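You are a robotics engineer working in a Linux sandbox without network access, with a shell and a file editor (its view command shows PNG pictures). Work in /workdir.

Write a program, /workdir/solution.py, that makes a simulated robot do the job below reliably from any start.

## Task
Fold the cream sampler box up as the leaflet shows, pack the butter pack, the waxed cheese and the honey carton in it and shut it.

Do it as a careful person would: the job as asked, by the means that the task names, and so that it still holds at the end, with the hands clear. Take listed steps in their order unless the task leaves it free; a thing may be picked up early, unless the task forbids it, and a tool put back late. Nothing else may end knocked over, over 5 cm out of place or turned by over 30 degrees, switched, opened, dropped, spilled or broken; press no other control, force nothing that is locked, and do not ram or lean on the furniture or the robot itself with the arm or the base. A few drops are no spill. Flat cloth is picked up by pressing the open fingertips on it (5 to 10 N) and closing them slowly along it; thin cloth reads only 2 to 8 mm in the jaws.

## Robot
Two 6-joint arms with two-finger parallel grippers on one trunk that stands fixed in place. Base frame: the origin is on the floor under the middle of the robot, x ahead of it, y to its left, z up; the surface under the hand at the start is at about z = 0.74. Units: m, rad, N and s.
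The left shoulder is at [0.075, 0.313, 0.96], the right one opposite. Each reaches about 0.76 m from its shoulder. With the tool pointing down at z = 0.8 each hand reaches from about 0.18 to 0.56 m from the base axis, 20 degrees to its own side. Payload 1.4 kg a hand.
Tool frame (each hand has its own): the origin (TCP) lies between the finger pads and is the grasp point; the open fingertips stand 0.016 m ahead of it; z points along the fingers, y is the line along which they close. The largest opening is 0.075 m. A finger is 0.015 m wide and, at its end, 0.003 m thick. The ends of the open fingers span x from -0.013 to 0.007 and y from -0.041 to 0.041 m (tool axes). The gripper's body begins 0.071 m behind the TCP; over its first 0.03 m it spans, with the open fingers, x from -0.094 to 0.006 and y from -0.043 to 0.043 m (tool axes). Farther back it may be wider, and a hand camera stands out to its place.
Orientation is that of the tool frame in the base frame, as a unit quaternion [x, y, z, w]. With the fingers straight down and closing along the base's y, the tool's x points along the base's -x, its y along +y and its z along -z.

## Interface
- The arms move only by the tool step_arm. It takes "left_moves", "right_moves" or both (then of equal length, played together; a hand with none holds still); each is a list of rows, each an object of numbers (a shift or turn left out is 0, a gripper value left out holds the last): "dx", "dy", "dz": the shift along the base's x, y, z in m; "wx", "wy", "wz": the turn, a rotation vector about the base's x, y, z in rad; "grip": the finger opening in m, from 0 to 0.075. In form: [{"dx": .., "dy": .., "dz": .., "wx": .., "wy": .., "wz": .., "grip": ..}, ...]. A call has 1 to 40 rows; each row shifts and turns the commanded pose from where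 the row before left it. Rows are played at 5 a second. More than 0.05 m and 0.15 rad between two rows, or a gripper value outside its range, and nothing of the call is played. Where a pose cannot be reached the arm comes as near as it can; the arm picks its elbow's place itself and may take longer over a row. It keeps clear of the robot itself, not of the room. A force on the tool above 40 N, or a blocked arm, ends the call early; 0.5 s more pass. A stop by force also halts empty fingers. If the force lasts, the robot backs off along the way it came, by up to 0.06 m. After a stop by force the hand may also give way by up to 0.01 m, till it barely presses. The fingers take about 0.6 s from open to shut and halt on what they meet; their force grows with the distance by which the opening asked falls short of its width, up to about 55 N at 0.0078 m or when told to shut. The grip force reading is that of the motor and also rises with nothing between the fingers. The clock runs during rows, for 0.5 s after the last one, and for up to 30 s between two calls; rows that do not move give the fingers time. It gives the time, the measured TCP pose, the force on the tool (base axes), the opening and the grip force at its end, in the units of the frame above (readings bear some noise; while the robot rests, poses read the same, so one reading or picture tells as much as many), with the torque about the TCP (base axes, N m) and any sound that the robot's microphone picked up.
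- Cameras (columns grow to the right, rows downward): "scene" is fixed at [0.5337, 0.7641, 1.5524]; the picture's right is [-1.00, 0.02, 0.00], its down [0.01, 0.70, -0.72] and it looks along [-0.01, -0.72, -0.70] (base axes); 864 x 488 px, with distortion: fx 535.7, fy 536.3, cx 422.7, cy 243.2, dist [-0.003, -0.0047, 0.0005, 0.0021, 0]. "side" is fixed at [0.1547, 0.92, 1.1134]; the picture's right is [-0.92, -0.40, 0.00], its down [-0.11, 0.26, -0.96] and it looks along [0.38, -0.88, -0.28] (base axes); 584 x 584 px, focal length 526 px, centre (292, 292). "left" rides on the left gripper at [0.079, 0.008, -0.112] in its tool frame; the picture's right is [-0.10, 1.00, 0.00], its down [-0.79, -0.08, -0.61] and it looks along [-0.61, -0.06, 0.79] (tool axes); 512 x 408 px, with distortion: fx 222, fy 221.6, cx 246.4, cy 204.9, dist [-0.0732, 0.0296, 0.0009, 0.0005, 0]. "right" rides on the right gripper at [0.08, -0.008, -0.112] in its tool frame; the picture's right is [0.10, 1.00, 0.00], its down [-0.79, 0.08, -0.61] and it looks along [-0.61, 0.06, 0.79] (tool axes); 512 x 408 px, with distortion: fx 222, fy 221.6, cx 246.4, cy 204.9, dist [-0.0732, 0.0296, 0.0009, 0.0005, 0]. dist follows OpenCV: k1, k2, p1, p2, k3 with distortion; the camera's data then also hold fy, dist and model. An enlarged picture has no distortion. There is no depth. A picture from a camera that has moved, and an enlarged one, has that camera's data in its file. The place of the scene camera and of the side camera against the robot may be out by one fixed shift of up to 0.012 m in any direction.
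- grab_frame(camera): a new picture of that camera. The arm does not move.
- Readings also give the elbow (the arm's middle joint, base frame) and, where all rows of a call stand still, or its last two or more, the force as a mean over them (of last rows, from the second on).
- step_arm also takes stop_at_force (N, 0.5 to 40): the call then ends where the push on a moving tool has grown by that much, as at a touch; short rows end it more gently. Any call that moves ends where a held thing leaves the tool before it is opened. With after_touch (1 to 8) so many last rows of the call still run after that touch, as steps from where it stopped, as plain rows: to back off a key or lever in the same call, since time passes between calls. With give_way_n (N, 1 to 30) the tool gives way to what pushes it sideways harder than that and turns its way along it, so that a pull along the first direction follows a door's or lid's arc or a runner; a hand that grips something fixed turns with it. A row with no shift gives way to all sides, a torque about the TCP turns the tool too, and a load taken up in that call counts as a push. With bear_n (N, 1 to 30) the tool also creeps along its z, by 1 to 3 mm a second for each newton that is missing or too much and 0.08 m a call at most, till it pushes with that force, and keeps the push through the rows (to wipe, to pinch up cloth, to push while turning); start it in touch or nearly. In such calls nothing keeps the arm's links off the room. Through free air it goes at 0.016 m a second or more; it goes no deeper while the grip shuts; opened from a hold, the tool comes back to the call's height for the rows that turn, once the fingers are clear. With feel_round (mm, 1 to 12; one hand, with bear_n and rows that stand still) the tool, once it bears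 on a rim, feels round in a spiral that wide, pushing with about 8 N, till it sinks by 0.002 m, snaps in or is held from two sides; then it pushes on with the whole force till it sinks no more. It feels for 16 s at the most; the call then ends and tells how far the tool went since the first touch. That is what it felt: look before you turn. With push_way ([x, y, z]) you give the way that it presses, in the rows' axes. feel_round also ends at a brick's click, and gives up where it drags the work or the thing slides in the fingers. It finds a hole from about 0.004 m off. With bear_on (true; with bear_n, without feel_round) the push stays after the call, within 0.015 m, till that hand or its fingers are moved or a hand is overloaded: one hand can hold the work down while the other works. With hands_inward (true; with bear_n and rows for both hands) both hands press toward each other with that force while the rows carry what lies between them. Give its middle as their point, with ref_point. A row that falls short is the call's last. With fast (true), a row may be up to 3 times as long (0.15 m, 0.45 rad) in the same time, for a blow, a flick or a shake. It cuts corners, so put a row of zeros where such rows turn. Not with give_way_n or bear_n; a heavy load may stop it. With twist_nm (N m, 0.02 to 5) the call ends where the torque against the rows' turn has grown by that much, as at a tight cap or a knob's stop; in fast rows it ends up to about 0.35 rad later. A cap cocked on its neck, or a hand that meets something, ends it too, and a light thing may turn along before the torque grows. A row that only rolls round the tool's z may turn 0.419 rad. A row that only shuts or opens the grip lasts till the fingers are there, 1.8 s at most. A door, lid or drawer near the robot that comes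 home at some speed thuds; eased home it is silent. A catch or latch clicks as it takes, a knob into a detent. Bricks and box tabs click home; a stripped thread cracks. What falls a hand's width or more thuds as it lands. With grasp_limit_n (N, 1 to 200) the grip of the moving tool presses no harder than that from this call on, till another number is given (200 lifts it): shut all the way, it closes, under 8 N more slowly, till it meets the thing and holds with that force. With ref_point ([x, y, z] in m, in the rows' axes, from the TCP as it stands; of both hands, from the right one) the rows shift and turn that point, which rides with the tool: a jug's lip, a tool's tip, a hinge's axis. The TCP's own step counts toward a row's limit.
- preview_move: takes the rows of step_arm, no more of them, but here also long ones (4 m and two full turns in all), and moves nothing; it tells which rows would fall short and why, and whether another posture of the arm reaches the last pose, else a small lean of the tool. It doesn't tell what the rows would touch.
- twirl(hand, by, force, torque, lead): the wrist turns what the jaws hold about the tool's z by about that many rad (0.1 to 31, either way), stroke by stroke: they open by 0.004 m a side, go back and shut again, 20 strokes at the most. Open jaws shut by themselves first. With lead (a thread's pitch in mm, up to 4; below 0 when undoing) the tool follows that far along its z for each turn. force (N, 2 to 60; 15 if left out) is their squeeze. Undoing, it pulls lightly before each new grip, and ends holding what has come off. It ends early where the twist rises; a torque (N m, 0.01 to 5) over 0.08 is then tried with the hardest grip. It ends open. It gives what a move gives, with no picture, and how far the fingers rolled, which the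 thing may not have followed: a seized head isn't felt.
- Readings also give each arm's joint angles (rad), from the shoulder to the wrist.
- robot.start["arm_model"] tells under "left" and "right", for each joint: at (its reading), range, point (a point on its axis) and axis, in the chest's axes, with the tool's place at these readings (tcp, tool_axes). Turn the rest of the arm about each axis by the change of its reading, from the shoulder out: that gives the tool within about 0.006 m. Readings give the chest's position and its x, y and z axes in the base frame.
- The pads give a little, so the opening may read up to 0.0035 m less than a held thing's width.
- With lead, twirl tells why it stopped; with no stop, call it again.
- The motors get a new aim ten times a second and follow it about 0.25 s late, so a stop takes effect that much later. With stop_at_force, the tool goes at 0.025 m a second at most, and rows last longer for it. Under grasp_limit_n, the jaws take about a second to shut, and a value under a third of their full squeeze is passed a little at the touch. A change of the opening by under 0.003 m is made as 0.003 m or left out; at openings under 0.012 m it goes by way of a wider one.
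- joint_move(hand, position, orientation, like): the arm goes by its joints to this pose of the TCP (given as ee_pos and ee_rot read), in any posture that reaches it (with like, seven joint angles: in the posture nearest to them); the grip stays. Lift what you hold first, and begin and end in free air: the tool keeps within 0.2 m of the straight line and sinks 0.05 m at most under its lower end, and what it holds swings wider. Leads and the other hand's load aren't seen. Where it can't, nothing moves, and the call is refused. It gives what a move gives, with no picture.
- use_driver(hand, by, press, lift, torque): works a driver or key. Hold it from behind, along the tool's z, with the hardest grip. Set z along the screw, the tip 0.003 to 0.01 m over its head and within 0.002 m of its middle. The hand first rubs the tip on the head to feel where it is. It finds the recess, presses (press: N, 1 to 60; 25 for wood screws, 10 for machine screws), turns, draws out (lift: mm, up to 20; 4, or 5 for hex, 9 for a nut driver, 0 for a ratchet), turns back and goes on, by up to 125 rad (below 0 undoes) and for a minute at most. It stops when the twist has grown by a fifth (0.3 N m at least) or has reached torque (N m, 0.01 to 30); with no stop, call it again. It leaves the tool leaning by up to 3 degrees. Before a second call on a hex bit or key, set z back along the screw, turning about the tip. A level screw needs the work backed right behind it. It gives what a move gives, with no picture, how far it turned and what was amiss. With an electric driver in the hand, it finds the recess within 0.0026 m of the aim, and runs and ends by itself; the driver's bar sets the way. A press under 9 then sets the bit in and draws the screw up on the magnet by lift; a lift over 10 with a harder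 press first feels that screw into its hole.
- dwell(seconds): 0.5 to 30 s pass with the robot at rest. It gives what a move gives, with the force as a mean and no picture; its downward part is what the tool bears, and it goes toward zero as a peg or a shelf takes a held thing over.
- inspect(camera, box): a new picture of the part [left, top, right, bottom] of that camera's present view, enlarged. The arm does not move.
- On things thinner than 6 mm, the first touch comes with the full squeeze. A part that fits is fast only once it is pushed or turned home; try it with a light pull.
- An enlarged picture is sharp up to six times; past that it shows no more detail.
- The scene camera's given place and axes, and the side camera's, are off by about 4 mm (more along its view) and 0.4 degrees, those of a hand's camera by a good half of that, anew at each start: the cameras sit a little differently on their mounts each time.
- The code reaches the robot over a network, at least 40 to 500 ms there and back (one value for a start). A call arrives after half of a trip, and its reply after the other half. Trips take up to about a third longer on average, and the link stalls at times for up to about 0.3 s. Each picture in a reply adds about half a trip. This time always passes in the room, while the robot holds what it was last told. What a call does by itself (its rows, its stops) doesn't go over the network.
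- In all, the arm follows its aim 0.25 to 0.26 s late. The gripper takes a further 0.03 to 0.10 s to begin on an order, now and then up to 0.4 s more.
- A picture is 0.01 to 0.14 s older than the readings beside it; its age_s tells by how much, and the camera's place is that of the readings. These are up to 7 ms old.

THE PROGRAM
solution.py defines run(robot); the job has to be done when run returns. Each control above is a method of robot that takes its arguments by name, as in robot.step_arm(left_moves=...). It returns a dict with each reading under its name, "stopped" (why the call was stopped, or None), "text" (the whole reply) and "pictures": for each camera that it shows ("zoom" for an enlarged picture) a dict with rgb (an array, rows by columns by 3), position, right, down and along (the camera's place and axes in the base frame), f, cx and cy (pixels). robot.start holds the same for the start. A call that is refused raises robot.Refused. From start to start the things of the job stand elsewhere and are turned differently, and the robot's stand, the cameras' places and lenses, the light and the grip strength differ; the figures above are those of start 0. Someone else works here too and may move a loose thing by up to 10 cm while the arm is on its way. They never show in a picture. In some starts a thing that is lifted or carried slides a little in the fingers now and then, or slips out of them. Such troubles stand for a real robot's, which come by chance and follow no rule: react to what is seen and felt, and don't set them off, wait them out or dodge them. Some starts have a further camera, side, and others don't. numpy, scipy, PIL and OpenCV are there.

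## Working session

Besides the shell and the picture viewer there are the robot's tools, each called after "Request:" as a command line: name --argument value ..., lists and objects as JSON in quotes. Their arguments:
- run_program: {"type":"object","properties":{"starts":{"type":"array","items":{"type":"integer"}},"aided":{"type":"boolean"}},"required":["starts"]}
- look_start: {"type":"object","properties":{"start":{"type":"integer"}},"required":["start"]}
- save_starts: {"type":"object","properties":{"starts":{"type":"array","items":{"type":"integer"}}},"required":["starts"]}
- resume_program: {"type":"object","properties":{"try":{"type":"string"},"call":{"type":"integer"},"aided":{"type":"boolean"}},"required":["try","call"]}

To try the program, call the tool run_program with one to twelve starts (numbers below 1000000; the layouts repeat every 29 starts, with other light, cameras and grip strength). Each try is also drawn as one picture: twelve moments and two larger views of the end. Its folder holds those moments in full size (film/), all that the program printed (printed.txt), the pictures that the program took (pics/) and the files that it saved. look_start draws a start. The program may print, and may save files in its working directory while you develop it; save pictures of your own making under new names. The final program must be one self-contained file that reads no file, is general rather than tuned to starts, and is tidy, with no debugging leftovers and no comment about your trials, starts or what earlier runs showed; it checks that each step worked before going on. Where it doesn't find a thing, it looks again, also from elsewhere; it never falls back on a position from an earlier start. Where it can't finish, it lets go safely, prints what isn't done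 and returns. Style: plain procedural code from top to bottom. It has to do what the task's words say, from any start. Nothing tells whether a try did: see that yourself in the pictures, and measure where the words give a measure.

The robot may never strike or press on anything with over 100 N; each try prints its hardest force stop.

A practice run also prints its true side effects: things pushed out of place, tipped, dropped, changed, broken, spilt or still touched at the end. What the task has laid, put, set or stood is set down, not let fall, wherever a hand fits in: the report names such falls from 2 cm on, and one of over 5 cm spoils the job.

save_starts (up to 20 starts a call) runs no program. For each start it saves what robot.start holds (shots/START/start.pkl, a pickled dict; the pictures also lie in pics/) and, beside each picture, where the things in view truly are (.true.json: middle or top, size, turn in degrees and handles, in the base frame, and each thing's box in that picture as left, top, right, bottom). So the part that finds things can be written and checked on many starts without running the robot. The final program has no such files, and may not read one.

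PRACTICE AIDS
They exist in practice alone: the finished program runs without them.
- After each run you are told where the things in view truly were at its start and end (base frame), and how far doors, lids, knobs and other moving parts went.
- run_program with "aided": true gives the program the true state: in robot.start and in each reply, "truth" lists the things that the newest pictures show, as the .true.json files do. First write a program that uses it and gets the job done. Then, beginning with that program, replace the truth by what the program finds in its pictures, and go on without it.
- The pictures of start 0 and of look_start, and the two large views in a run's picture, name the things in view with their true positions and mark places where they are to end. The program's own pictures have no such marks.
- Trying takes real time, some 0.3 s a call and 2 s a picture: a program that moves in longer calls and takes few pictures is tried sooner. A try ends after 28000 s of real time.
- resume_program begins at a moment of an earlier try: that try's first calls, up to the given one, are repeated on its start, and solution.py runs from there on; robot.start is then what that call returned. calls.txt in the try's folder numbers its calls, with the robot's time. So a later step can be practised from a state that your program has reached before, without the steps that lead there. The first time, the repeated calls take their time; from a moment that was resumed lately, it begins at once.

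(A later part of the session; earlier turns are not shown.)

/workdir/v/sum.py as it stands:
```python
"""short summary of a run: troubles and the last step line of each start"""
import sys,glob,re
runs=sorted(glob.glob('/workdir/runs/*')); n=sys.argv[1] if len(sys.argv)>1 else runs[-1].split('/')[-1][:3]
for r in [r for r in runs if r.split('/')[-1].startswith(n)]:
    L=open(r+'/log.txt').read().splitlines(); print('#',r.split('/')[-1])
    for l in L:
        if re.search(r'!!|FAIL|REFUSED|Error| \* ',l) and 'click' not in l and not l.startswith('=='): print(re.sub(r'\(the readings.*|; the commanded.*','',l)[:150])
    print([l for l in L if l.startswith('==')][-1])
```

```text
truly, at the start (base frame, m): cream sampler box middle [0.443, -0.07, 0.741], turned -100.0 degrees; butter pack middle [0.478, 0.193, 0.756], turned -69.0 degrees; cream sampler box inside top [0.445, -0.071, 0.743], turned -100.0 degrees; waxed cheese middle [0.298, 0.177, 0.756], turned 113.0 degrees; honey carton middle [0.406, -0.307, 0.756], turned 171.0 degrees; cream sampler box left front ear middle [0.374, 0.071, 0.741], turned to -0.0 degrees (shut 90.0, open 0.0); cream sampler box right front ear middle [0.33, -0.179, 0.741], turned to -0.0 degrees (shut 90.0, open 0.0); cream sampler box wall top middle [0.324, -0.049, 0.741], turned to -0.0 degrees (shut 90.0, open 0.0); cream sampler box inner wall middle [0.296, -0.044, 0.741], turned to -0.0 degrees (shut 90.0, open 0.0); cream sampler box front wall middle [0.352, -0.054, 0.741], turned to -0.0 degrees (shut 90.0, open 0.0); cream sampler box left side middle [0.466, 0.055, 0.741], turned to 0.0 degrees (shut 90.0, open 0.0); cream sampler box right side middle [0.421, -0.196, 0.741], turned to 0.0 degrees (shut 90.0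, open 0.0); cream sampler box right back ear middle [0.512, -0.211, 0.741], turned to 0.0 degrees (shut 90.0, open 0.0); cream sampler box left back ear middle [0.556, 0.039, 0.741], turned to 0.0 degrees (shut 90.0, open 0.0); cream sampler box back wall middle [0.534, -0.086, 0.741], turned to -0.0 degrees (shut 90.0, open 0.0); cream sampler box right lid wing middle [0.603, -0.216, 0.741], turned to 0.0 degrees (shut 90.0, open 0.0)
truly, at the end (base frame, m): cream sampler box middle [0.367, -0.046, 0.741], turned -2.0 degrees; butter pack middle [0.365, -0.04, 0.759], turned 88.0 degrees; cream sampler box inside top [0.367, -0.044, 0.743], turned -2.0 degrees; waxed cheese middle [0.311, -0.04, 0.759], turned 109.0 degrees; honey carton middle [0.421, -0.045, 0.759], turned -2.0 degrees; cream sampler box lid middle [0.367, -0.039, 0.792], turned to 92.5 degrees (shut 90.0, open 0.0); cream sampler box back wall middle [0.369, 0.022, 0.767], turned to 87.7 degrees (shut 90.0, open 0.0); cream sampler box left back ear middle [0.296, 0.019, 0.767], turned to 91.3 degrees (shut 90.0, open 0.0); cream sampler box right back ear middle [0.442, 0.015, 0.767], turned to 91.2 degrees (shut 90.0, open 0.0); cream sampler box left lid wing middle [0.272, -0.039, 0.773], turned to 94.4 degrees (shut 90.0, open 0.0); cream sampler box left side middle [0.265, -0.042, 0.767], turned to 89.3 degrees (shut 90.0, open 0.0); cream sampler box wall top middle [0.365, -0.109, 0.793], turned to 85.2 degrees (shut 90.0, open 0.0); cream sampler box right lid wing middle [0.462, -0.044, 0.773], turned to 96.9 degrees (shut 90.0, open 0.0); cream sampler box lid flap middle [0.365, -0.101, 0.771], turned to 87.3 degrees (shut 90.0, open 0.0); cream sampler box right side middle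 [0.469, -0.049, 0.767], turned to 89.4 degrees (shut 90.0, open 0.0); cream sampler box inner wall middle [0.365, -0.105, 0.768], turned to 94.0 degrees (shut 90.0, open 0.0)
truly, parts that move: cream sampler box left front ear turns from 90 (shut) to 0 (open) degrees: -0 at the start, -19.5 to 149.2 on the way, 89.6 at the end; cream sampler box right front ear turns from 90 (shut) to 0 (open) degrees: -0 at the start, -23.6 to 149.4 on the way, 89.6 at the end; cream sampler box wall top turns from 90 (shut) to 0 (open) degrees: -0 at the start, -0 to 100.1 on the way, 85.2 at the end; cream sampler box inner wall turns from 90 (shut) to 0 (open) degrees: -0 at the start, -1.4 to 110.1 on the way, 94 at the end; cream sampler box front wall turns from 90 (shut) to 0 (open) degrees: -0 at the start, -0.2 to 92.1 on the way, 89.4 at the end; cream sampler box left side turns from 90 (shut) to 0 (open) degrees: 0 at the start, 0 to 143.1 on the way, 89.3 at the end; cream sampler box right side turns from 90 (shut) to 0 (open) degrees: 0 at the start, 0 to 144.6 on the way, 89.4 at the end; cream sampler box right back ear turns from 90 (shut) to 0 (open) degrees: 0 at the start, -23.6 to 172 on the way, 91.2 at the end

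start 42: the program ran to its end; ended at 1294 s after 672 calls; force stops 0; side effects: none; picture: runs/106_start42/film.png
truly, at the start (base frame, m): cream sampler box middle [0.301, -0.158, 0.741], turned -94.0 degrees; butter pack middle [0.534, 0.074, 0.756], turned -47.0 degrees; cream sampler box inside top [0.303, -0.158, 0.743], turned -94.0 degrees; waxed cheese middle [0.312, 0.082, 0.756], turned -156.0 degrees; honey carton middle [0.526, -0.356, 0.756], turned 168.0 degrees; cream sampler box right side middle [0.293, -0.285, 0.741], turned to 0.0 degrees (shut 90.0, open 0.0); cream sampler box right back ear middle [0.385, -0.291, 0.741], turned to 0.0 degrees (shut 90.0, open 0.0); cream sampler box left side middle [0.309, -0.031, 0.741], turned to 0.0 degrees (shut 90.0, open 0.0); cream sampler box left front ear middle [0.217, -0.025, 0.741], turned to -0.0 degrees (shut 90.0, open 0.0); cream sampler box back wall middle [0.393, -0.164, 0.741], turned to -0.0 degrees (shut 90.0, open 0.0); cream sampler box right front ear middle [0.201, -0.279, 0.741], turned to -0.0 degrees (shut 90.0, open 0.0); cream sampler box front wall middle [0.209, -0.152, 0.741], turned to -0.0 degrees (shut 90.0, open 0.0); cream sampler box left back ear middle [0.401, -0.037, 0.741], turned to 0.0 degrees (shut 90.0, open 0.0); cream sampler box wall top middle [0.18, -0.15, 0.741], turned to -0.0 degrees (shut 90.0, open 0.0); cream sampler box right lid wing middle [0.476, -0.285, 0.741], turned to 0.0 degrees (shut 90.0, open 0.0); cream sampler box lid middle [0.48, -0.17, 0.741], turned to -0.0 degrees (shut 90.0, open 0.0)
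truly, at the end (base frame, m): cream sampler box middle [0.365, -0.06, 0.741], turned -2.0 degrees; butter pack middle [0.364, -0.056, 0.759], turned 88.0 degrees; cream sampler box inside top [0.365, -0.059, 0.743], turned -2.0 degrees; waxed cheese middle [0.31, -0.055, 0.759], turned -160.0 degrees; honey carton middle [0.426, -0.058, 0.759], turned -3.0 degrees; cream sampler box lid middle [0.365, -0.053, 0.794], turned to 90.7 degrees (shut 90.0, open 0.0); cream sampler box back wall middle [0.368, 0.007, 0.767], turned to 87.5 degrees (shut 90.0, open 0.0); cream sampler box left back ear middle [0.294, 0.006, 0.767], turned to 90.6 degrees (shut 90.0, open 0.0); cream sampler box left lid wing middle [0.269, -0.053, 0.776], turned to 93.2 degrees (shut 90.0, open 0.0); cream sampler box right back ear middle [0.44, -0.001, 0.767], turned to 90.9 degrees (shut 90.0, open 0.0); cream sampler box left side middle [0.263, -0.056, 0.767], turned to 89.1 degrees (shut 90.0, open 0.0); cream sampler box wall top middle [0.362, -0.124, 0.793], turned to 87.3 degrees (shut 90.0, open 0.0); cream sampler box right lid wing middle [0.46, -0.061, 0.776], turned to 94.3 degrees (shut 90.0, open 0.0); cream sampler box lid flap middle [0.363, -0.115, 0.775], turned to 88.8 degrees (shut 90.0, open 0.0); cream sampler box right side middle [0.466, -0.065, 0.767], turned to 89.8 degrees (shut 90.0, open 0.0); cream sampler box inner wall middle [0.362, -0.12, 0.768], turned to 91.9 degrees (shut 90.0, open 0.0)
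truly, parts that move: cream sampler box right side turns from 90 (shut) to 0 (open) degrees: 0 at the start, 0 to 144.1 on the way, 89.8 at the end; cream sampler box right back ear turns from 90 (shut) to 0 (open) degrees: 0 at the start, -22.1 to 172 on the way, 90.9 at the end; cream sampler box left side turns from 90 (shut) to 0 (open) degrees: 0 at the start, 0 to 144.2 on the way, 89.1 at the end; cream sampler box left front ear turns from 90 (shut) to 0 (open) degrees: -0 at the start, -22.5 to 148.5 on the way, 89.6 at the end; cream sampler box back wall turns from 90 (shut) to 0 (open) degrees: -0 at the start, -7.6 to 90.6 on the way, 87.5 at the end; cream sampler box right front ear turns from 90 (shut) to 0 (open) degrees: -0 at the start, -22.1 to 149.6 on the way, 89.6 at the end; cream sampler box front wall turns from 90 (shut) to 0 (open) degrees: -0 at the start, -0.1 to 91.3 on the way, 89.4 at the end; cream sampler box left back ear turns from 90 (shut) to 0 (open) degrees: 0 at the start, -22.5 to 172.1 on the way, 90.6 at the end
```

```bash
cd /workdir && python v/sum.py | cut -c1-240
```

```text
# 106_start33
== 24 shutting the box ok n=603 t=1184 cpu=1 [364. -48.  88.] Rs=90 Lfe=90 Rfe=90 Rbe=90 Ls=89 iw=93 wt=86 fw=89 bw=88 Rw=96 Lbe=90 lid=93 fl=87 Lw=92  but[ 3.9  2.1 19. ] wax[ 0.1 55.  19. ] hon[  5.1 -58.9  19. ]
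# 106_start34
  18 blank FAIL right 0.7003367003367004 208
  21 blank FAIL right 0.6282527881040892 169
  27 blank FAIL right 0.7327188940092166 159
== 24 shutting the box ok n=642 t=1196 cpu=1 [364. -46.  89.] Lfe=90 Ls=90 Rfe=90 iw=93 wt=86 fw=89 Lbe=90 Rs=90 bw=88 Lw=93 Rbe=90 Rw=90 lid=94 fl=86  but[ 5.   2.1 19. ] wax[ 5.  60.1 19. ] hon[  3.1 -61.   19. ]
# 106_start35
== 24 shutting the box ok n=600 t=1266 cpu=1 [361. -53.  87.] iw=92 wt=87 Rfe=90 fw=89 Lfe=90 Rs=90 Rbe=90 Ls=90 bw=88 Rw=98 Lbe=90 lid=95 fl=85 Lw=96  but[ 4.9  1.3 19. ] wax[ 4.1 56.3 19. ] hon[  6.1 -58.8  19. ]
# 106_start36
== 24 shutting the box ok n=598 t=1178 cpu=1 [360. -46.  88.] Rbe=90 Rs=90 bw=88 Rw=93 lid=94 Rfe=90 fw=89 wt=88 Lbe=90 Ls=90 fl=86 iw=92 Lfe=90 Lw=91  but[ 3.  -0.9 19. ] wax[ 4.1 55.2 19. ] hon[  2.1 -60.   19. ]
# 106_start37
== 24 shutting the box ok n=661 t=1246 cpu=1 [351. -48.  89.] Rw=94 Rbe=89 Rs=89 lid=93 bw=88 Rfe=90 fl=87 Lw=97 fw=89 Lbe=90 wt=87 iw=92 Ls=89 Lfe=90  but[ 2.9  4.1 19. ] wax[ 5.  58.1 19. ] hon[  0.9 -54.   19. ]
# 106_start38
  338 * prise_up:1071 stopped stopped in row 11 (right hand): the held thing left the tool
== 24 shutting the box ok n=653 t=1334 cpu=1 [374. -48.  88.] Lw=97 Lbe=91 lid=92 Ls=90 bw=88 Rw=92 fl=88 Rbe=91 Lfe=90 Rs=90 fw=89 Rfe=90 wt=87 iw=92  but[-0.  1. 19.] wax[ 1.  57.1 19. ] hon[  5.9 -54.8  19. ]
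# 106_start39
== 24 shutting the box ok n=595 t=1262 cpu=1 [373. -48.  89.] Rfe=90 Rs=90 Lfe=90 Ls=90 fw=89 wt=87 iw=92 Rbe=90 Lbe=90 bw=88 Rw=95 Lw=96 lid=94 fl=86  but[ 4.   0.1 19. ] wax[ 5.1 53.1 19. ] hon[  7.  -55.9  19. ]
# 106_start40
  178 !! fold_side: the left side stands at 20 degrees
== 24 shutting the box ok n=618 t=1186 cpu=1 [364. -50.  89.] Rfe=90 Lfe=90 Ls=90 iw=94 wt=85 fw=90 Rs=90 Lbe=89 Rbe=90 bw=88 Lw=96 lid=94 Rw=94 fl=86  but[ 4.   2.1 19. ] wax[ 5.  59.1 19. ] hon[  1.9 -53.   19. ]
# 106_start41
  314 !! fold_front: the inner wall does not come off the table
  332 * prise_up:1071 stopped stopped in row 11 (right hand): the held thing left the tool
== 24 shutting the box ok n=660 t=1278 cpu=1 [367. -46.  88.] Lfe=90 Rfe=90 wt=85 iw=94 fw=89 Ls=89 Rs=89 Rbe=91 Lbe=91 bw=88 Rw=97 lid=92 Lw=94 fl=87  but[ 5.9  2.2 19. ] wax[ 4.  56.2 19. ] hon[  2.9 -53.9  19. ]
# 106_start42
  364 !! fold_front: the front wall stands at 52 degrees
  400 * roll_inner_wall:1241 stopped stopped in row 12 (right hand): the held thing left the tool
  567 box l FAIL 0.68/208 [337.3  -8.1  -0.5] err [-0.3 -0.5  0. ] 
  590 box l FAIL 0.68/184 [337.6  -7.9  -0.3] err [-0.  -0.2  0.2] 
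== 24 shutting the box ok n=672 t=1293 cpu=1 [365. -60.  88.] Rs=90 Rbe=91 Ls=89 Lfe=90 bw=88 Rfe=90 fw=89 Lbe=91 wt=87 Rw=94 lid=91 iw=92 fl=89 Lw=93  but[ 4.   1.1 19. ] wax[ 3.1 55.1 19. ] hon[  4.1 -60.9  19. ]
```

```bash
cd /workdir && cat solution.py && cmp v/main.py v/snap/main_106.py && echo same; python v/sh.py 106_start40 t 160 178 | cut -c1-150; grep -h -E "wt=[0-9-]+/" runs/106_start41/log.txt | cut -c1-100 | head -9; python v/sh.py 106_start41 t 270 292 | cut -c1-140
```

```text
import sys; sys.path.insert(0,'/workdir/v')
import dev
def run(robot): dev.run(robot)
same
# 106_start40
160 watch_box:935 R[33.4 -50.3 250.4] e[-1.3 -0.1 -0.4] F[-2.6 0.1 -1.8] w0.0 box [2. -4.5] 0
161 watch_box:935 R[33.4 -50.3 250.4] e[-1.3 -0.1 -0.4] F[-1.7 -1. -1.7] w0.0 box [2. -4.5] 0
163 hold_down:1051 R[-0.3 -44.7 15.8] e[0.3 -0.3 -0.8] F[0.1 -1. 1.5] w0.0 box [1.2 -0.2] 0
164 hold_down:1052 R[-2. -47.3 2.4] e[2. 2.3 0.6] F[-2.5 0.9 22.] w0.0 box [1.2 -0.2] 0
165 slip_under:1077 L[2.1 176.3 23.2] e[-2.1 -1.8 -1.7] F[-0.7 0.8 2.4] w0.0 box [1.2 -0.2] 0
166 slip_under:1078 L[1.4 149.2 3.6] e[-1.4 -9.7 1.9] F[1.2 5.1 0.3] w0.0 box [1.2 -0.2] 0 Ls=6
167 sweep:1089 L[-1.5 127.5 30.] e[1.5 6.2 -8.4] F[0.8 0.5 -1.1] w0.0 box [1.2 -0.2] 0 Ls=11
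168 sweep:1089 L[-1.2 111.9 38.6] e[1.2 2.8 -1.5] F[1.8 0.5 -1.7] w0.0 box [1.2 -0.2] 0
169 sweep:1089 L[-1.2 97.2 38.9] e[1.2 0.1 0.4] F[0.7 0.9 -0.6] w0.0 box [1.2 -0.2] 0
170 sweep:1089 L[0.8 83.2 38.6] e[-0.8 0.2 -3.7] F[0.2 0.5 -0.6] w0.0 box [1.2 -0.2] 0
171 sweep:1089 L[0.6 71.9 29.6] e[-0.6 1.2 -2.8] F[-0.7 1.4 0.3] w0.0 box [1.2 -0.2] 0
172 sweep:1089 L[-0.1 68.5 22.8] e[0.1 0.4 -1.7] F[-0.4 0.2 0.7] w0.0 box [1.2 -0.2] 0
174 sweep:1096 L[-3. 167.8 65.8] e[3. -1.3 0.7] F[-1.6 -0.5 -2.2] w0.0 box [1.2 -0.2] 0
175 stand_by:302 R[-44.5 -344.7 225.6] e[0.7 -1.3 4.4] F[-0.6 0.8 -0.1] w0.0 box [1.2 -0.2] 0
176 watch_box:935 L[30.8 48.4 252.] e[-1.3 1.3 -2.] F[4.7 -3.6 1.3] w0.0 box [1.2 -0.2] 0
177 watch_box:935 L[30.7 48.5 251.9] e[-1.2 1.1 -1.9] F[-0.3 0.9 -0.8] w0.0 box [1.2 -0.2] 0
  274 box l ok 0.96/323 [361.5 -48.8 448.6] err [-0.6 -1.2 -0.2] wt=5/0
  285 box l ok 0.97/329 [361.2 -42.1 448.2] err [-0.8 -0.5  0.3] wt=3/2
  296 box l ok 0.96/332 [361.3 -34.2 447.6] err [-0.8 -0.7 -0.3] wt=4/2
  307 box l ok 0.97/335 [361.2 -26.5 446.9] err [-0.9 -1.  -0. ] wt=8/6
  326 box l ok 0.96/320 [361.2 -19.8 446.7] err [-1.8 -1.2 -0.2] wt=13/6
  342 box l ok 0.97/328 [363.8  -5.5 446.6] err [-1.3 -1.  -0.3] wt=27/16
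  416 box r ok 0.93/228 [362.6  -4.9 446.8] err [-2.4 -0.4 -0.1] fw=86/90 wt=70/79 iw=90/100 Lfe=76/
# 106_start41
271 stand_by:302 R[-290. 64.5 231.8] e[-1.1 0.1 -1.8] F[3. 0.2 -0.1] w0.0 box [2.7 -1.6] 0
272 watch_box:935 L[101. 21.7 252.8] e[1.6 -0.7 -2.8] F[2. 2.8 -0.4] w0.0 box [2.7 -1.6] 0
273 watch_box:935 L[100.9 21.7 252.9] e[1.7 -0.7 -2.9] F[0.4 0.7 -1.] w0.0 box [2.7 -1.6] 0
275 stand_by:302 L[386.1 83. 228.9] e[0.9 -2.3 1.1] F[-1. 0.7 0.1] w0.0 box [1.2 -0.5] 0
276 prise_up:1059 R[-179.9 27. 13.7] e[-0.6 3. -1.7] F[1.1 0.9 1.3] w74.9 box [1.2 -0.5] 0
277 prise_up:1060 R[-164.8 28.7 -0.6] e[-4.7 1.3 0.6] F[-1.9 1.3 0.8] w74.9 box [7.2 -0.4] -1 fw=0
278 prise_up:1063 R[-92.7 25.1 1.1] e[2.9 3.6 1.9] F[3.2 -0. 19.2] w74.4 box [7.2 -0.4] -1
279 prise_up:1064 R[-97.1 25.4 0.7] e[7.3 3.4 2.3] F[0.3 -0.6 18.1] w72.0/15N box [6.2 -0.4] -1
280 prise_up:1071 R[-95.8 28.6 2.8] e[6. 0.1 0.2] F[-5.2 3. 14.3] w57.5 box [7.2 -0.4] -1
281 prise_up:1072 R[-106. 27.5 61.6] e[1.2 1.2 1.4] F[3.5 -2.3 -2.5] w74.6 box [7.2 -0.4] -1
282 stand_by:302 R[-293.2 64.3 228.1] e[0.4 0.3 1.9] F[0.9 -0.7 -0.8] w74.6 box [7.2 -0.4] -1
283 watch_box:935 L[99.2 20.1 249.4] e[3.3 1.1 0.6] F[0.8 1.1 -1.4] w0.0 box [7.2 -0.4] -1
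284 watch_box:935 L[99.3 20.1 249.4] e[3.2 1.1 0.6] F[0.6 0.9 -1.4] w0.0 box [7.2 -0.4] -1
286 stand_by:302 L[378.2 83.3 229.2] e[1.5 -0. 0.8] F[-0.1 -1.5 0.7] w0.0 box [0.5 -0.8] 0
287 prise_up:1059 R[-181.9 24.9 13.9] e[1.4 5.1 -1.9] F[0.3 -0.2 1.5] w74.6 box [0.5 -0.8] 0
288 prise_up:1060 R[-164.6 28.6 -0.6] e[-4.9 1.4 0.6] F[-0.5 1. -0.5] w74.6 box [8.5 -0.6] 0
289 prise_up:1063 R[-91.9 25.7 0.9] e[2.4 2.8 2.1] F[4.6 1.9 20.5] w74.1 box [8.5 -0.6] 0
290 prise_up:1064 R[-96.5 26.1 0.7] e[7. 2.4 2.3] F[-0.4 0.6 19.7] w71.5/16N box [7.5 -0.6] 0
291 prise_up:1071 R[-95.9 29.2 3.2] e[6.4 -0.6 -0.2] F[0. -1.1 11.8] w57.2 box [8.5 -0.6] 0
292 prise_up:1072 R[-105.4 28.9 61.1] e[0.9 -0.3 1.9] F[1.7 -0.8 -1.6] w74.9 box [8.5 -0.6] 0
```

```bash
cd /workdir && python v/sh.py 106_start42 t 345 364 | cut -c1-150; for r in runs/106_* runs/102_*; do echo -n "${r#runs/}: "; awk '/== 10 /{f=1} /== 11 /{f=0} f' $r/log.txt | grep -o -E "err \[[^]]*\] wt=[0-9-]+/[0-9-]+" | sed 's/.*wt=//' | tr '\n' ' '; echo; done
```

```text
# 106_start42
345 seat_tabs:1254 R[-57.7 0.7 14.] e[-4.8 -0.7 3.5] F[0.6 1.2 0.5] w16.3/7N box [0.8 0.5] 0
346 seat_tabs:1249 R[-58.1 -0.4 14.1] e[-4.4 0.4 3.4] F[0.6 -1.1 2.3] w15.7/17N box [0.8 0.5] 0 iw=94
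347 pinch:1043 R[-58.2 -0.4 14.1] e[-4.3 0.4 3.4] F[0.3 -1.1 2.3] w15.4/16N box [0.8 0.5] 0
348 seat_tabs:1251 R[-57.4 -1.3 15.5] e[-5.1 1.3 2.] F[-1.3 0.3 14.7] w15.4/19N box [0.8 0.5] 0 wt=76
349 seat_tabs:1253 R[-57.6 -1.4 15.5] e[-4.9 1.4 2.] F[-0.4 -0.3 16.] w15.0/16N box [0.8 0.5] 0 iw=95
350 seat_tabs:1253 R[-57.4 -1.2 15.5] e[-5.1 1.2 2.] F[-0.3 -0. 14.3] w15.4/11N box [0.8 0.5] 0
351 seat_tabs:1253 R[-57.2 -1.4 14.] e[-5.3 1.4 3.5] F[0.3 0.1 12.7] w15.4/7N box [0.8 0.5] 0
352 seat_tabs:1254 R[-58.5 0.6 12.8] e[-4. -0.6 4.7] F[0.8 -0.9 -1.1] w15.4/6N box [0.8 0.5] 0
353 seat_tabs:1249 R[-58.7 0.1 13.] e[-3.8 -0.1 4.5] F[1.2 0.2 0.9] w15.4/7N box [0.8 0.5] 0
354 pinch:1043 R[-58.7 0.1 13.] e[-3.8 -0.1 4.5] F[0.9 -1.2 1.5] w15.4/7N box [0.8 0.5] 0
355 seat_tabs:1251 R[-57.7 -1.7 12.7] e[-4.8 1.7 4.8] F[1.5 -0.2 13.2] w15.7/7N box [0.8 0.5] 0
356 seat_tabs:1253 R[-57.7 -1.7 12.6] e[-4.8 1.7 4.9] F[1.3 -1. 12.7] w15.7/7N box [0.8 0.5] 0
357 seat_tabs:1253 R[-57.7 -1.7 12.5] e[-4.8 1.7 5.] F[0.9 0.6 13.2] w15.7/7N box [0.8 0.5] 0
358 seat_tabs:1253 R[-57.7 -1.7 12.5] e[-4.8 1.7 5.] F[1. -0.5 11.1] w15.7/8N box [0.8 0.5] 0
359 seat_tabs:1254 R[-59.1 0.6 11.2] e[-3.4 -0.6 6.3] F[0.2 -0.1 -3.7] w15.4/7N box [0.8 0.5] 0
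360 seat_tabs:1255 R[-61.1 2.7 100.3] e[-1.4 -2.7 1.2] F[0.6 -2.1 -1.8] w29.4 box [0.8 0.5] 0
361 stand_by:302 L[381.7 85. 225.3] e[1.8 -0.2 4.7] F[0. -0.2 -1.] w0.0 box [0.8 0.5] 0 Rs=88 Ls=88 Lfe=86 Rfe=86 fw=52 wt=61 iw=55
362 watch_box:935 R[-182.9 17.5 246.1] e[2.2 0.6 3.9] F[0.2 0.1 -2.3] w0.0 box [0.8 0.5] 0
363 watch_box:935 R[-182.9 17.4 246.1] e[2.2 0.7 3.9] F[-0.4 -0. -1.2] w0.0 box [0.8 0.5] 0
106_start33: 4/0 7/5 12/10 
106_start34: 6/-0 10/6 21/15 
106_start35: 8/-0 21/13 
106_start36: 5/0 7/5 18/14 
106_start37: 6/0 18/13 
106_start38: 6/0 4/2 12/9 25/20 
106_start39: 4/0 16/12 
106_start40: 5/-0 5/4 16/11 
106_start41: 5/0 3/2 4/2 8/6 13/6 27/16 
106_start42: 3/0 14/12 
102_start13: 2/0 12/12 
102_start17: 4/0 5/2 20/14 
102_start18: 4/0 4/2 16/13 
102_start19: 7/0 5/1 12/7 19/12 
102_start30: 4/0 9/7 23/17 
102_start8: 6/0 20/14 
```

```bash
cd /workdir; ls; wc -l v/parts/*.py v/main.py; cat v/build.sh; cat v/parts/1_arm.py
```

```text
pics
runs
shots
solution.py
start0
v
w
   333 v/parts/1_arm.py
   346 v/parts/2_see.py
   309 v/parts/3_prepare.py
   311 v/parts/4_fold.py
   205 v/parts/5_lid.py
    64 v/parts/9_run.py
  1568 v/main.py
  3136 total
#!/bin/sh
cd /workdir/v; cat parts/[0-9]*.py > main.py; python -m pyflakes main.py 2>/dev/null; python -c "import main"
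"""Fold the cream sampler box, pack the butter, the cheese and the honey in it, and shut it.

Lengths are in mm, forces in N and turns in degrees (joints in rad). The room frame has the axes of the base,
with heights counted from the table top. The box frame lies in the middle of the box's floor, with U toward the
lid and V to the left of that. The arms are soft, so a push is made by aiming past the place that is touched.
"""
import re
from types import SimpleNamespace as Record

import cv2
import numpy as np
from scipy.optimize import least_squares, lsq_linear
from scipy.spatial.transform import Rotation

HANDS = ('left', 'right')
OTHER = {'left': 'right', 'right': 'left'}
SIGN = {'left': 1, 'right': -1}
U, V, UP = np.eye(3)
ZERO = np.zeros(3)
TABLE = np.array([0, 0, 740.0])
DOWN = np.diag([-1.0, 1.0, -1.0])
TIP = np.array([-3.0, 0.0, 16.0])

JOINTS = [0, 1, 3, 4, 5, 6]
STIFFNESS = np.array([80, 76, 67, 9.2, 9.2, 10]) * 1e3
FLEX = np.array([0, 0.6, 2.4, 8, 8.5, 0]) * 1e-6
# How an arm differs from its readings: joint offsets, flex, shift and tilt of its mount, and of its camera.
IDEAL = np.zeros(24)
USUAL = np.r_[np.zeros(6), np.ones(6), np.zeros(12)]
SPREAD = np.r_[[0.02] * 3, [0.05] * 3, [0.4] * 6, 12, 5, 6, 0.01, 0.02, 0.005, [2.2] * 3, [0.003] * 3]

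S = Record()


class Trouble(Exception):
    """A step did not go as planned."""


# ---------------------------------------------------------------- turns and frames

def rotation(vector):
    return Rotation.from_rotvec(vector).as_matrix()


def rotation_vector(matrix):
    return Rotation.from_matrix(matrix).as_rotvec()


def yaw(angle):
    return rotation(UP * np.radians(angle))


def wrap(angle, period=360):
    return (angle + period / 2) % period - period / 2


def swing(first, second, angle):
    """The direction that lies `angle` from the first direction toward the second."""
    return first * np.cos(np.radians(angle)) + second * np.sin(np.radians(angle))


def lean(toward, angle, turn):
    """The tool's turn with its upper end leant toward a level direction."""
    return rotation(np.cross(UP, toward) * np.radians(angle)) @ turn


def to_room(point):
    return np.r_[S.box[:2], 0] + yaw(S.box[2]) @ point


def to_box(point):
    return yaw(-S.box[2]) @ (point - np.r_[S.box[:2], 0])


def across(direction):
    """Fingers down and closing along a direction of the box, with the camera on the robot's side."""
    closing = direction * np.sign((yaw(S.box[2]) @ direction)[1])
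    return np.c_[np.cross(UP, closing), closing, -UP]


# ---------------------------------------------------------------- the arms

def read_arm_model(hand):
    model = S.robot.start['arm_model'][hand]
    chest = np.array(S.robot.start['chest position']) * 1000 - TABLE
    return Record(points=np.array(model['point'])[JOINTS] * 1000 + chest, axes=np.array(model['axis'])[JOINTS],
                  angles=np.array(model['at'])[JOINTS], limits=np.array(model['range'])[JOINTS].T,
                  tcp=np.array(model['tcp']) * 1000 + chest,
                  turn=Rotation.from_matrix(np.array(model['tool_axes']).T).as_matrix())


def links(hand, angles):
    """Joint points, joint axes, tool point and tool turn of the ideal arm."""
    arm = S.arm[hand]
    turn, shift, points, axes = np.eye(3), ZERO, [], []
    for point, axis, step in zip(arm.points, arm.axes, rotation(arm.axes * (angles - arm.angles)[:, None])):
        points.append(turn @ point + shift)
        axes.append(turn @ axis)
        shift, turn = shift + turn @ (point - step @ point), turn @ step
    return np.array(points), np.array(axes), turn @ arm.tcp + shift, turn @ arm.turn


def tool_pose(hand, angles, errors, offset=ZERO):
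    """Place of a point of the tool, the tool's turn and the Jacobian, for motor angles and the arm's errors."""
    points, axes, tcp, turn = links(hand, angles)
    masses = np.array([points[1] + points[2], points[2] + points[3], points[5] + tcp]) / 2
    weights = np.array([[10, 10, 12], [10, 10, 12], [0, 10, 12], [0, 0, 12], [0, 0, 12], [0, 0, 0]])
    load = np.sum(axes * np.cross(weights @ masses - weights.sum(1)[:, None] * points, -UP), 1)
    points, axes, tcp, turn = links(hand, angles + errors[:6] + errors[6:12] * FLEX * load)
    point, tilt = tcp + turn @ offset, rotation(errors[15:18])
    jacobian = np.vstack([np.cross(axes, point - points).T, axes.T])
    return points[0] + errors[12:15] + tilt @ (point - points[0]), tilt @ turn, jacobian


def solve_arm(hand, point, turn, angles, errors, offset=ZERO, margin=0.05):
    """Motor angles that put the tool's point in place, turned as nearly as they can; and the turn they miss."""
    low, high = S.arm[hand].limits + margin * np.array([[1, 1, 11, 1, 1, 1], [-1] * 6])
    scale = np.array([1, 1, 1, 30, 30, 30])
    angles = np.clip(angles, low, high)
    for _ in range(40):
        now, now_turn, jacobian = tool_pose(hand, angles, errors, offset)
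        miss = np.r_[point - now, rotation_vector(turn @ now_turn.T)]
        damping = np.sqrt(2 + 60 * np.linalg.norm(miss * scale)) * np.eye(6)
        change = lsq_linear(np.vstack([jacobian * scale[:, None], damping]), np.r_[miss * scale, np.zeros(6)],
                            (np.maximum(low - angles, -0.3), np.minimum(high - angles, 0.3)), 'bvls').x
        angles = angles + change
        if abs(change).max() < 1e-4:
            break
    return angles, np.degrees(np.linalg.norm(miss[3:])) + np.linalg.norm(miss[:3])


def out_of_reach(hand, point, turn):
    """By about how many degrees the hand would miss a pose of its fingertips."""
    return solve_arm(hand, point, turn, np.array([0, 0.5, 1.4, 1.2, 1.57, 0]), S.errors[hand], TIP)[1]


def call(control, **arguments):
    S.reading = getattr(S.robot, control)(**arguments)
    S.heard += str(S.reading.get('heard') or '')
    return S.reading


def camera_place(shot):
    return (np.array(shot['position']) * 1000 - TABLE,
            Rotation.from_matrix(np.c_[shot['right'], shot['down'], shot['along']]).as_matrix())


def read_mount(hand):
    """Place and axes of a hand's camera in its tool frame, as the robot gives them."""
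    (tcp, turn), (eye, axes) = read_pose(hand), camera_place(S.robot.start['pictures'][hand])
    return turn.T @ (eye - tcp), turn.T @ axes


def read_pose(hand):
    return (np.array(S.reading[hand + '_ee_pos']) * 1000 - TABLE,
            Rotation.from_quat(S.reading[hand + '_ee_rot']).as_matrix())


def motor_angles(hand, pose=None):
    """The motor angles at which the ideal arm has a pose, or else the pose that was last read."""
    near = np.array(S.reading[hand + '_joint angles'])[JOINTS]
    return solve_arm(hand, *(pose or read_pose(hand)), near, IDEAL, margin=0)[0]


def width(hand):
    return S.reading[hand + '_width'] * 1000


def finger_offset(jaw, grip):
    return TIP + V * jaw * grip / 2


def fingertip(hand):
    """Where the fingertip that is being guided truly is, in the box frame."""
    aim = S.aim[hand]
    offset, angles = finger_offset(aim.jaw, aim.grip), motor_angles(hand)
    jacobian = tool_pose(hand, angles, S.errors[hand], offset)[2]
    return to_box(tool_pose(hand, angles - FLEX * (aim.push @ jacobian[:3]), S.errors[hand], offset)[0])


# ---------------------------------------------------------------- moving

def way(point=None, turn=None, grip=None, push=None, finger=ZERO):
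    """A way point of the fingertips in the room; with `finger`, of the one fingertip that lies on that side."""
    return Record(point=point, turn=turn, grip=grip, push=push, finger=finger)


def at(point=None, turn=None, grip=None, push=None, finger=ZERO):
    """A way point given in the box frame."""
    axes = yaw(S.box[2])
    return way(None if point is None else to_room(point), None if turn is None else axes @ turn, grip,
               None if push is None else axes @ push, axes @ finger)


WAIT = [way()]


def aim_at_motors(hand, angles, grip):
    """Take up that the hand is now told to be at these motor angles."""
    tcp, turn, _ = tool_pose(hand, angles, S.errors[hand])
    S.aim[hand] = Record(tcp=tcp, turn=turn, grip=grip, push=ZERO, jaw=0, angles=angles,
                         sent=tool_pose(hand, angles, IDEAL)[:2])


def leg(aim, goal):
    """Start and end of the stretch from an aim to a way point; what the way point leaves out stays."""
    turn = aim.turn if goal.turn is None else goal.turn
    jaw = aim.jaw if goal.point is None else np.sign(round(turn[:, 1] @ goal.finger, 3))
    start = aim.tcp + aim.turn @ finger_offset(jaw, aim.grip)
    return Record(aim=aim, jaw=jaw, start=start, shift=ZERO if goal.point is None else goal.point - start,
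                  spin=rotation_vector(turn @ aim.turn.T), grip=0 if goal.grip is None else goal.grip - aim.grip,
                  push=ZERO if goal.push is None else goal.push - aim.push)


def aim_along(hand, stretch, part, angles):
    """The aim at a part of a stretch, with the pose that must be sent to be there and to push as wanted."""
    point, turn = stretch.start + part * stretch.shift, rotation(part * stretch.spin) @ stretch.aim.turn
    grip, push = stretch.aim.grip + part * stretch.grip, stretch.aim.push + part * stretch.push
    offset = finger_offset(stretch.jaw, grip)
    angles, _ = solve_arm(hand, point, turn, angles, S.errors[hand], offset)
    reached, _, jacobian = tool_pose(hand, angles, S.errors[hand], offset)
    if np.linalg.norm(reached - point) > 5:
        raise Trouble(f'the {hand} hand cannot reach there')
    wound = np.clip(angles + push @ jacobian[:3] / STIFFNESS, *(S.arm[hand].limits + [[0.03], [-0.03]]))
    return Record(tcp=point - turn @ offset, turn=turn, grip=grip, push=push, jaw=stretch.jaw, angles=angles,
                  sent=links(hand, wound)[2:])


def rows_between(before, after):
    """For each hand, the rows that lead from one aim to the next."""
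    steps = {hand: np.r_[(after[hand].sent[0] - before[hand].sent[0]) / 1000,
                         rotation_vector(after[hand].sent[1] @ before[hand].sent[1].T)] for hand in HANDS}
    pieces = 1 + int(max(max(np.linalg.norm(step[:3]) / 0.048, np.linalg.norm(step[3:]) / 0.148)
                         for step in steps.values()))
    return {hand: pieces * [dict(zip(('dx', 'dy', 'dz', 'wx', 'wy', 'wz'), (steps[hand] / pieces).tolist()),
                                 grip=float(np.clip(after[hand].grip, 0, 75)) / 1000)] for hand in HANDS}


def play(plan, hands, options):
    """Lead the hands through a list of aims. Card that slides out of the fingers is no reason to stop."""
    while plan:
        rows, reached, before = {hand: [] for hand in HANDS}, [], S.aim
        for number, aims in enumerate(plan):
            more = rows_between(before, aims)
            if len(reached) + len(more['left']) > 40:
                break
            rows = {hand: rows[hand] + more[hand] for hand in HANDS}
            reached, before = reached + [number] * len(more['left']), aims
        reply = call('step_arm', **{hand + '_moves': rows[hand] for hand in hands}, **options)
        short = {key: value for key, value in reply.items() if 'reach' in key}
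        ended = reply['stopped'] or ''.join(short.values())
        row = re.search(r'row (\d+)', ended)
        done = reached[int(row[1]) - 1 if row else -1]
        S.aim = dict(plan[done])
        for hand in HANDS:
            if reply['stopped'] or any(key.startswith(hand) for key in short):
                aim_at_motors(hand, motor_angles(hand), width(hand))
                S.adrift.add(hand)
        if ended and (S.carrying or 'held thing' not in ended):
            raise Trouble(ended)
        plan, hands = (plan[done:], HANDS) if ended else (plan[done + 1:], hands)


def move(hand, path, other=(), step=30, ramp=3, **options):
    """Lead a hand through way points, and the other hand in time with it; at most `step` and `ramp` a row."""
    paths = {hand: list(path), OTHER[hand]: list(other)} if other else {hand: list(path)}
    aims, plan = S.aim, []
    for index in range(max(map(len, paths.values()))):
        stretches = {name: leg(aims[name], (paths[name][index:] + WAIT)[0]) for name in paths}
        count = int(np.ceil(max(max(np.linalg.norm(s.shift) / step, np.linalg.norm(s.spin) / 0.13,
                                    np.linalg.norm(s.push) / ramp, 1) for s in stretches.values())))
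        for row in range(1, count + 1):
            aims = aims | {name: aim_along(name, stretches[name], row / count, aims[name].angles) for name in paths}
            plan.append(aims)
    play(plan, list(paths), options)


def travel(hand, goal, height=None):
    """Go to a way point through free air: up, over the box, and down."""
    aim = S.aim[hand]
    height = box_height() + 55 if height is None else height
    start = aim.tcp + aim.turn @ TIP
    start, end = np.r_[start[:2], max(start[2], height)], np.r_[goal.point[:2], max(goal.point[2], height)]
    path = [way(push=ZERO)] * bool(aim.push.any()) + [way(start)]
    if hand in S.adrift:
        move(hand, path, ramp=7)
        reset_arm(hand)
        return travel(hand, goal, height)
    if np.linalg.norm(rotation_vector(goal.turn @ aim.turn.T)) > 1.7:
        middle = (start + end) / 2
        outward = middle - S.arm[hand].points[0]
        path.append(way(middle, yaw(np.degrees(np.arctan2(outward[1], outward[0]))) @ DOWN))
    move(hand, path + [way(end, goal.turn, goal.grip, finger=goal.finger), goal], step=40, ramp=7)


def rest_place(hand):
    return np.array([290, SIGN[hand] * 340, 230.0])


def stand_by(hand):
    if np.linalg.norm(S.aim[hand].tcp - rest_place(hand)) > 40:
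        travel(hand, way(rest_place(hand), DOWN))


def reset_arm(hand):
    """Bring a hand to its place of rest by its joints, after which it is known what it has been told."""
    angles, _ = solve_arm(hand, rest_place(hand), DOWN, np.array([0, 0.5, 1.4, 1.2, 1.57, 0]), IDEAL, TIP)
    _, _, tcp, turn = links(hand, angles)
    call('joint_move', hand=hand, position=((tcp + TABLE) / 1000).tolist(),
         orientation=Rotation.from_matrix(turn).as_quat().tolist(), like=np.insert(angles, 2, 0).tolist())
    aim_at_motors(hand, angles, width(hand))
    S.adrift.discard(hand)


def let_go():
    """Open the hands and draw them out along their fingers, the one that holds the card down last."""
    S.carrying = False
    for hand in sorted(HANDS, key=lambda name: -width(name) - S.aim[name].tcp[2] / 100):
        for _ in range(3):
            try:
                grip = min(width(hand) + 30, 75) if width(hand) > 1 else 0
                move(hand, [way(push=ZERO), way(grip=grip)] + 2 * WAIT, ramp=7, grasp_limit_n=200)
                aim = S.aim[hand]
                point = aim.tcp + aim.turn @ TIP
                if point[2] < 200:
                    point = point - 60 * aim.turn[:, 2]
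                    move(hand, [way(point), way(np.r_[point[:2], max(point[2], box_height() + 40, 120)])], step=20)
                break
            except Trouble:
                continue
    for hand in sorted(HANDS, key=lambda name: -SIGN[name] * S.aim[name].tcp[1]):
        reset_arm(hand)
```

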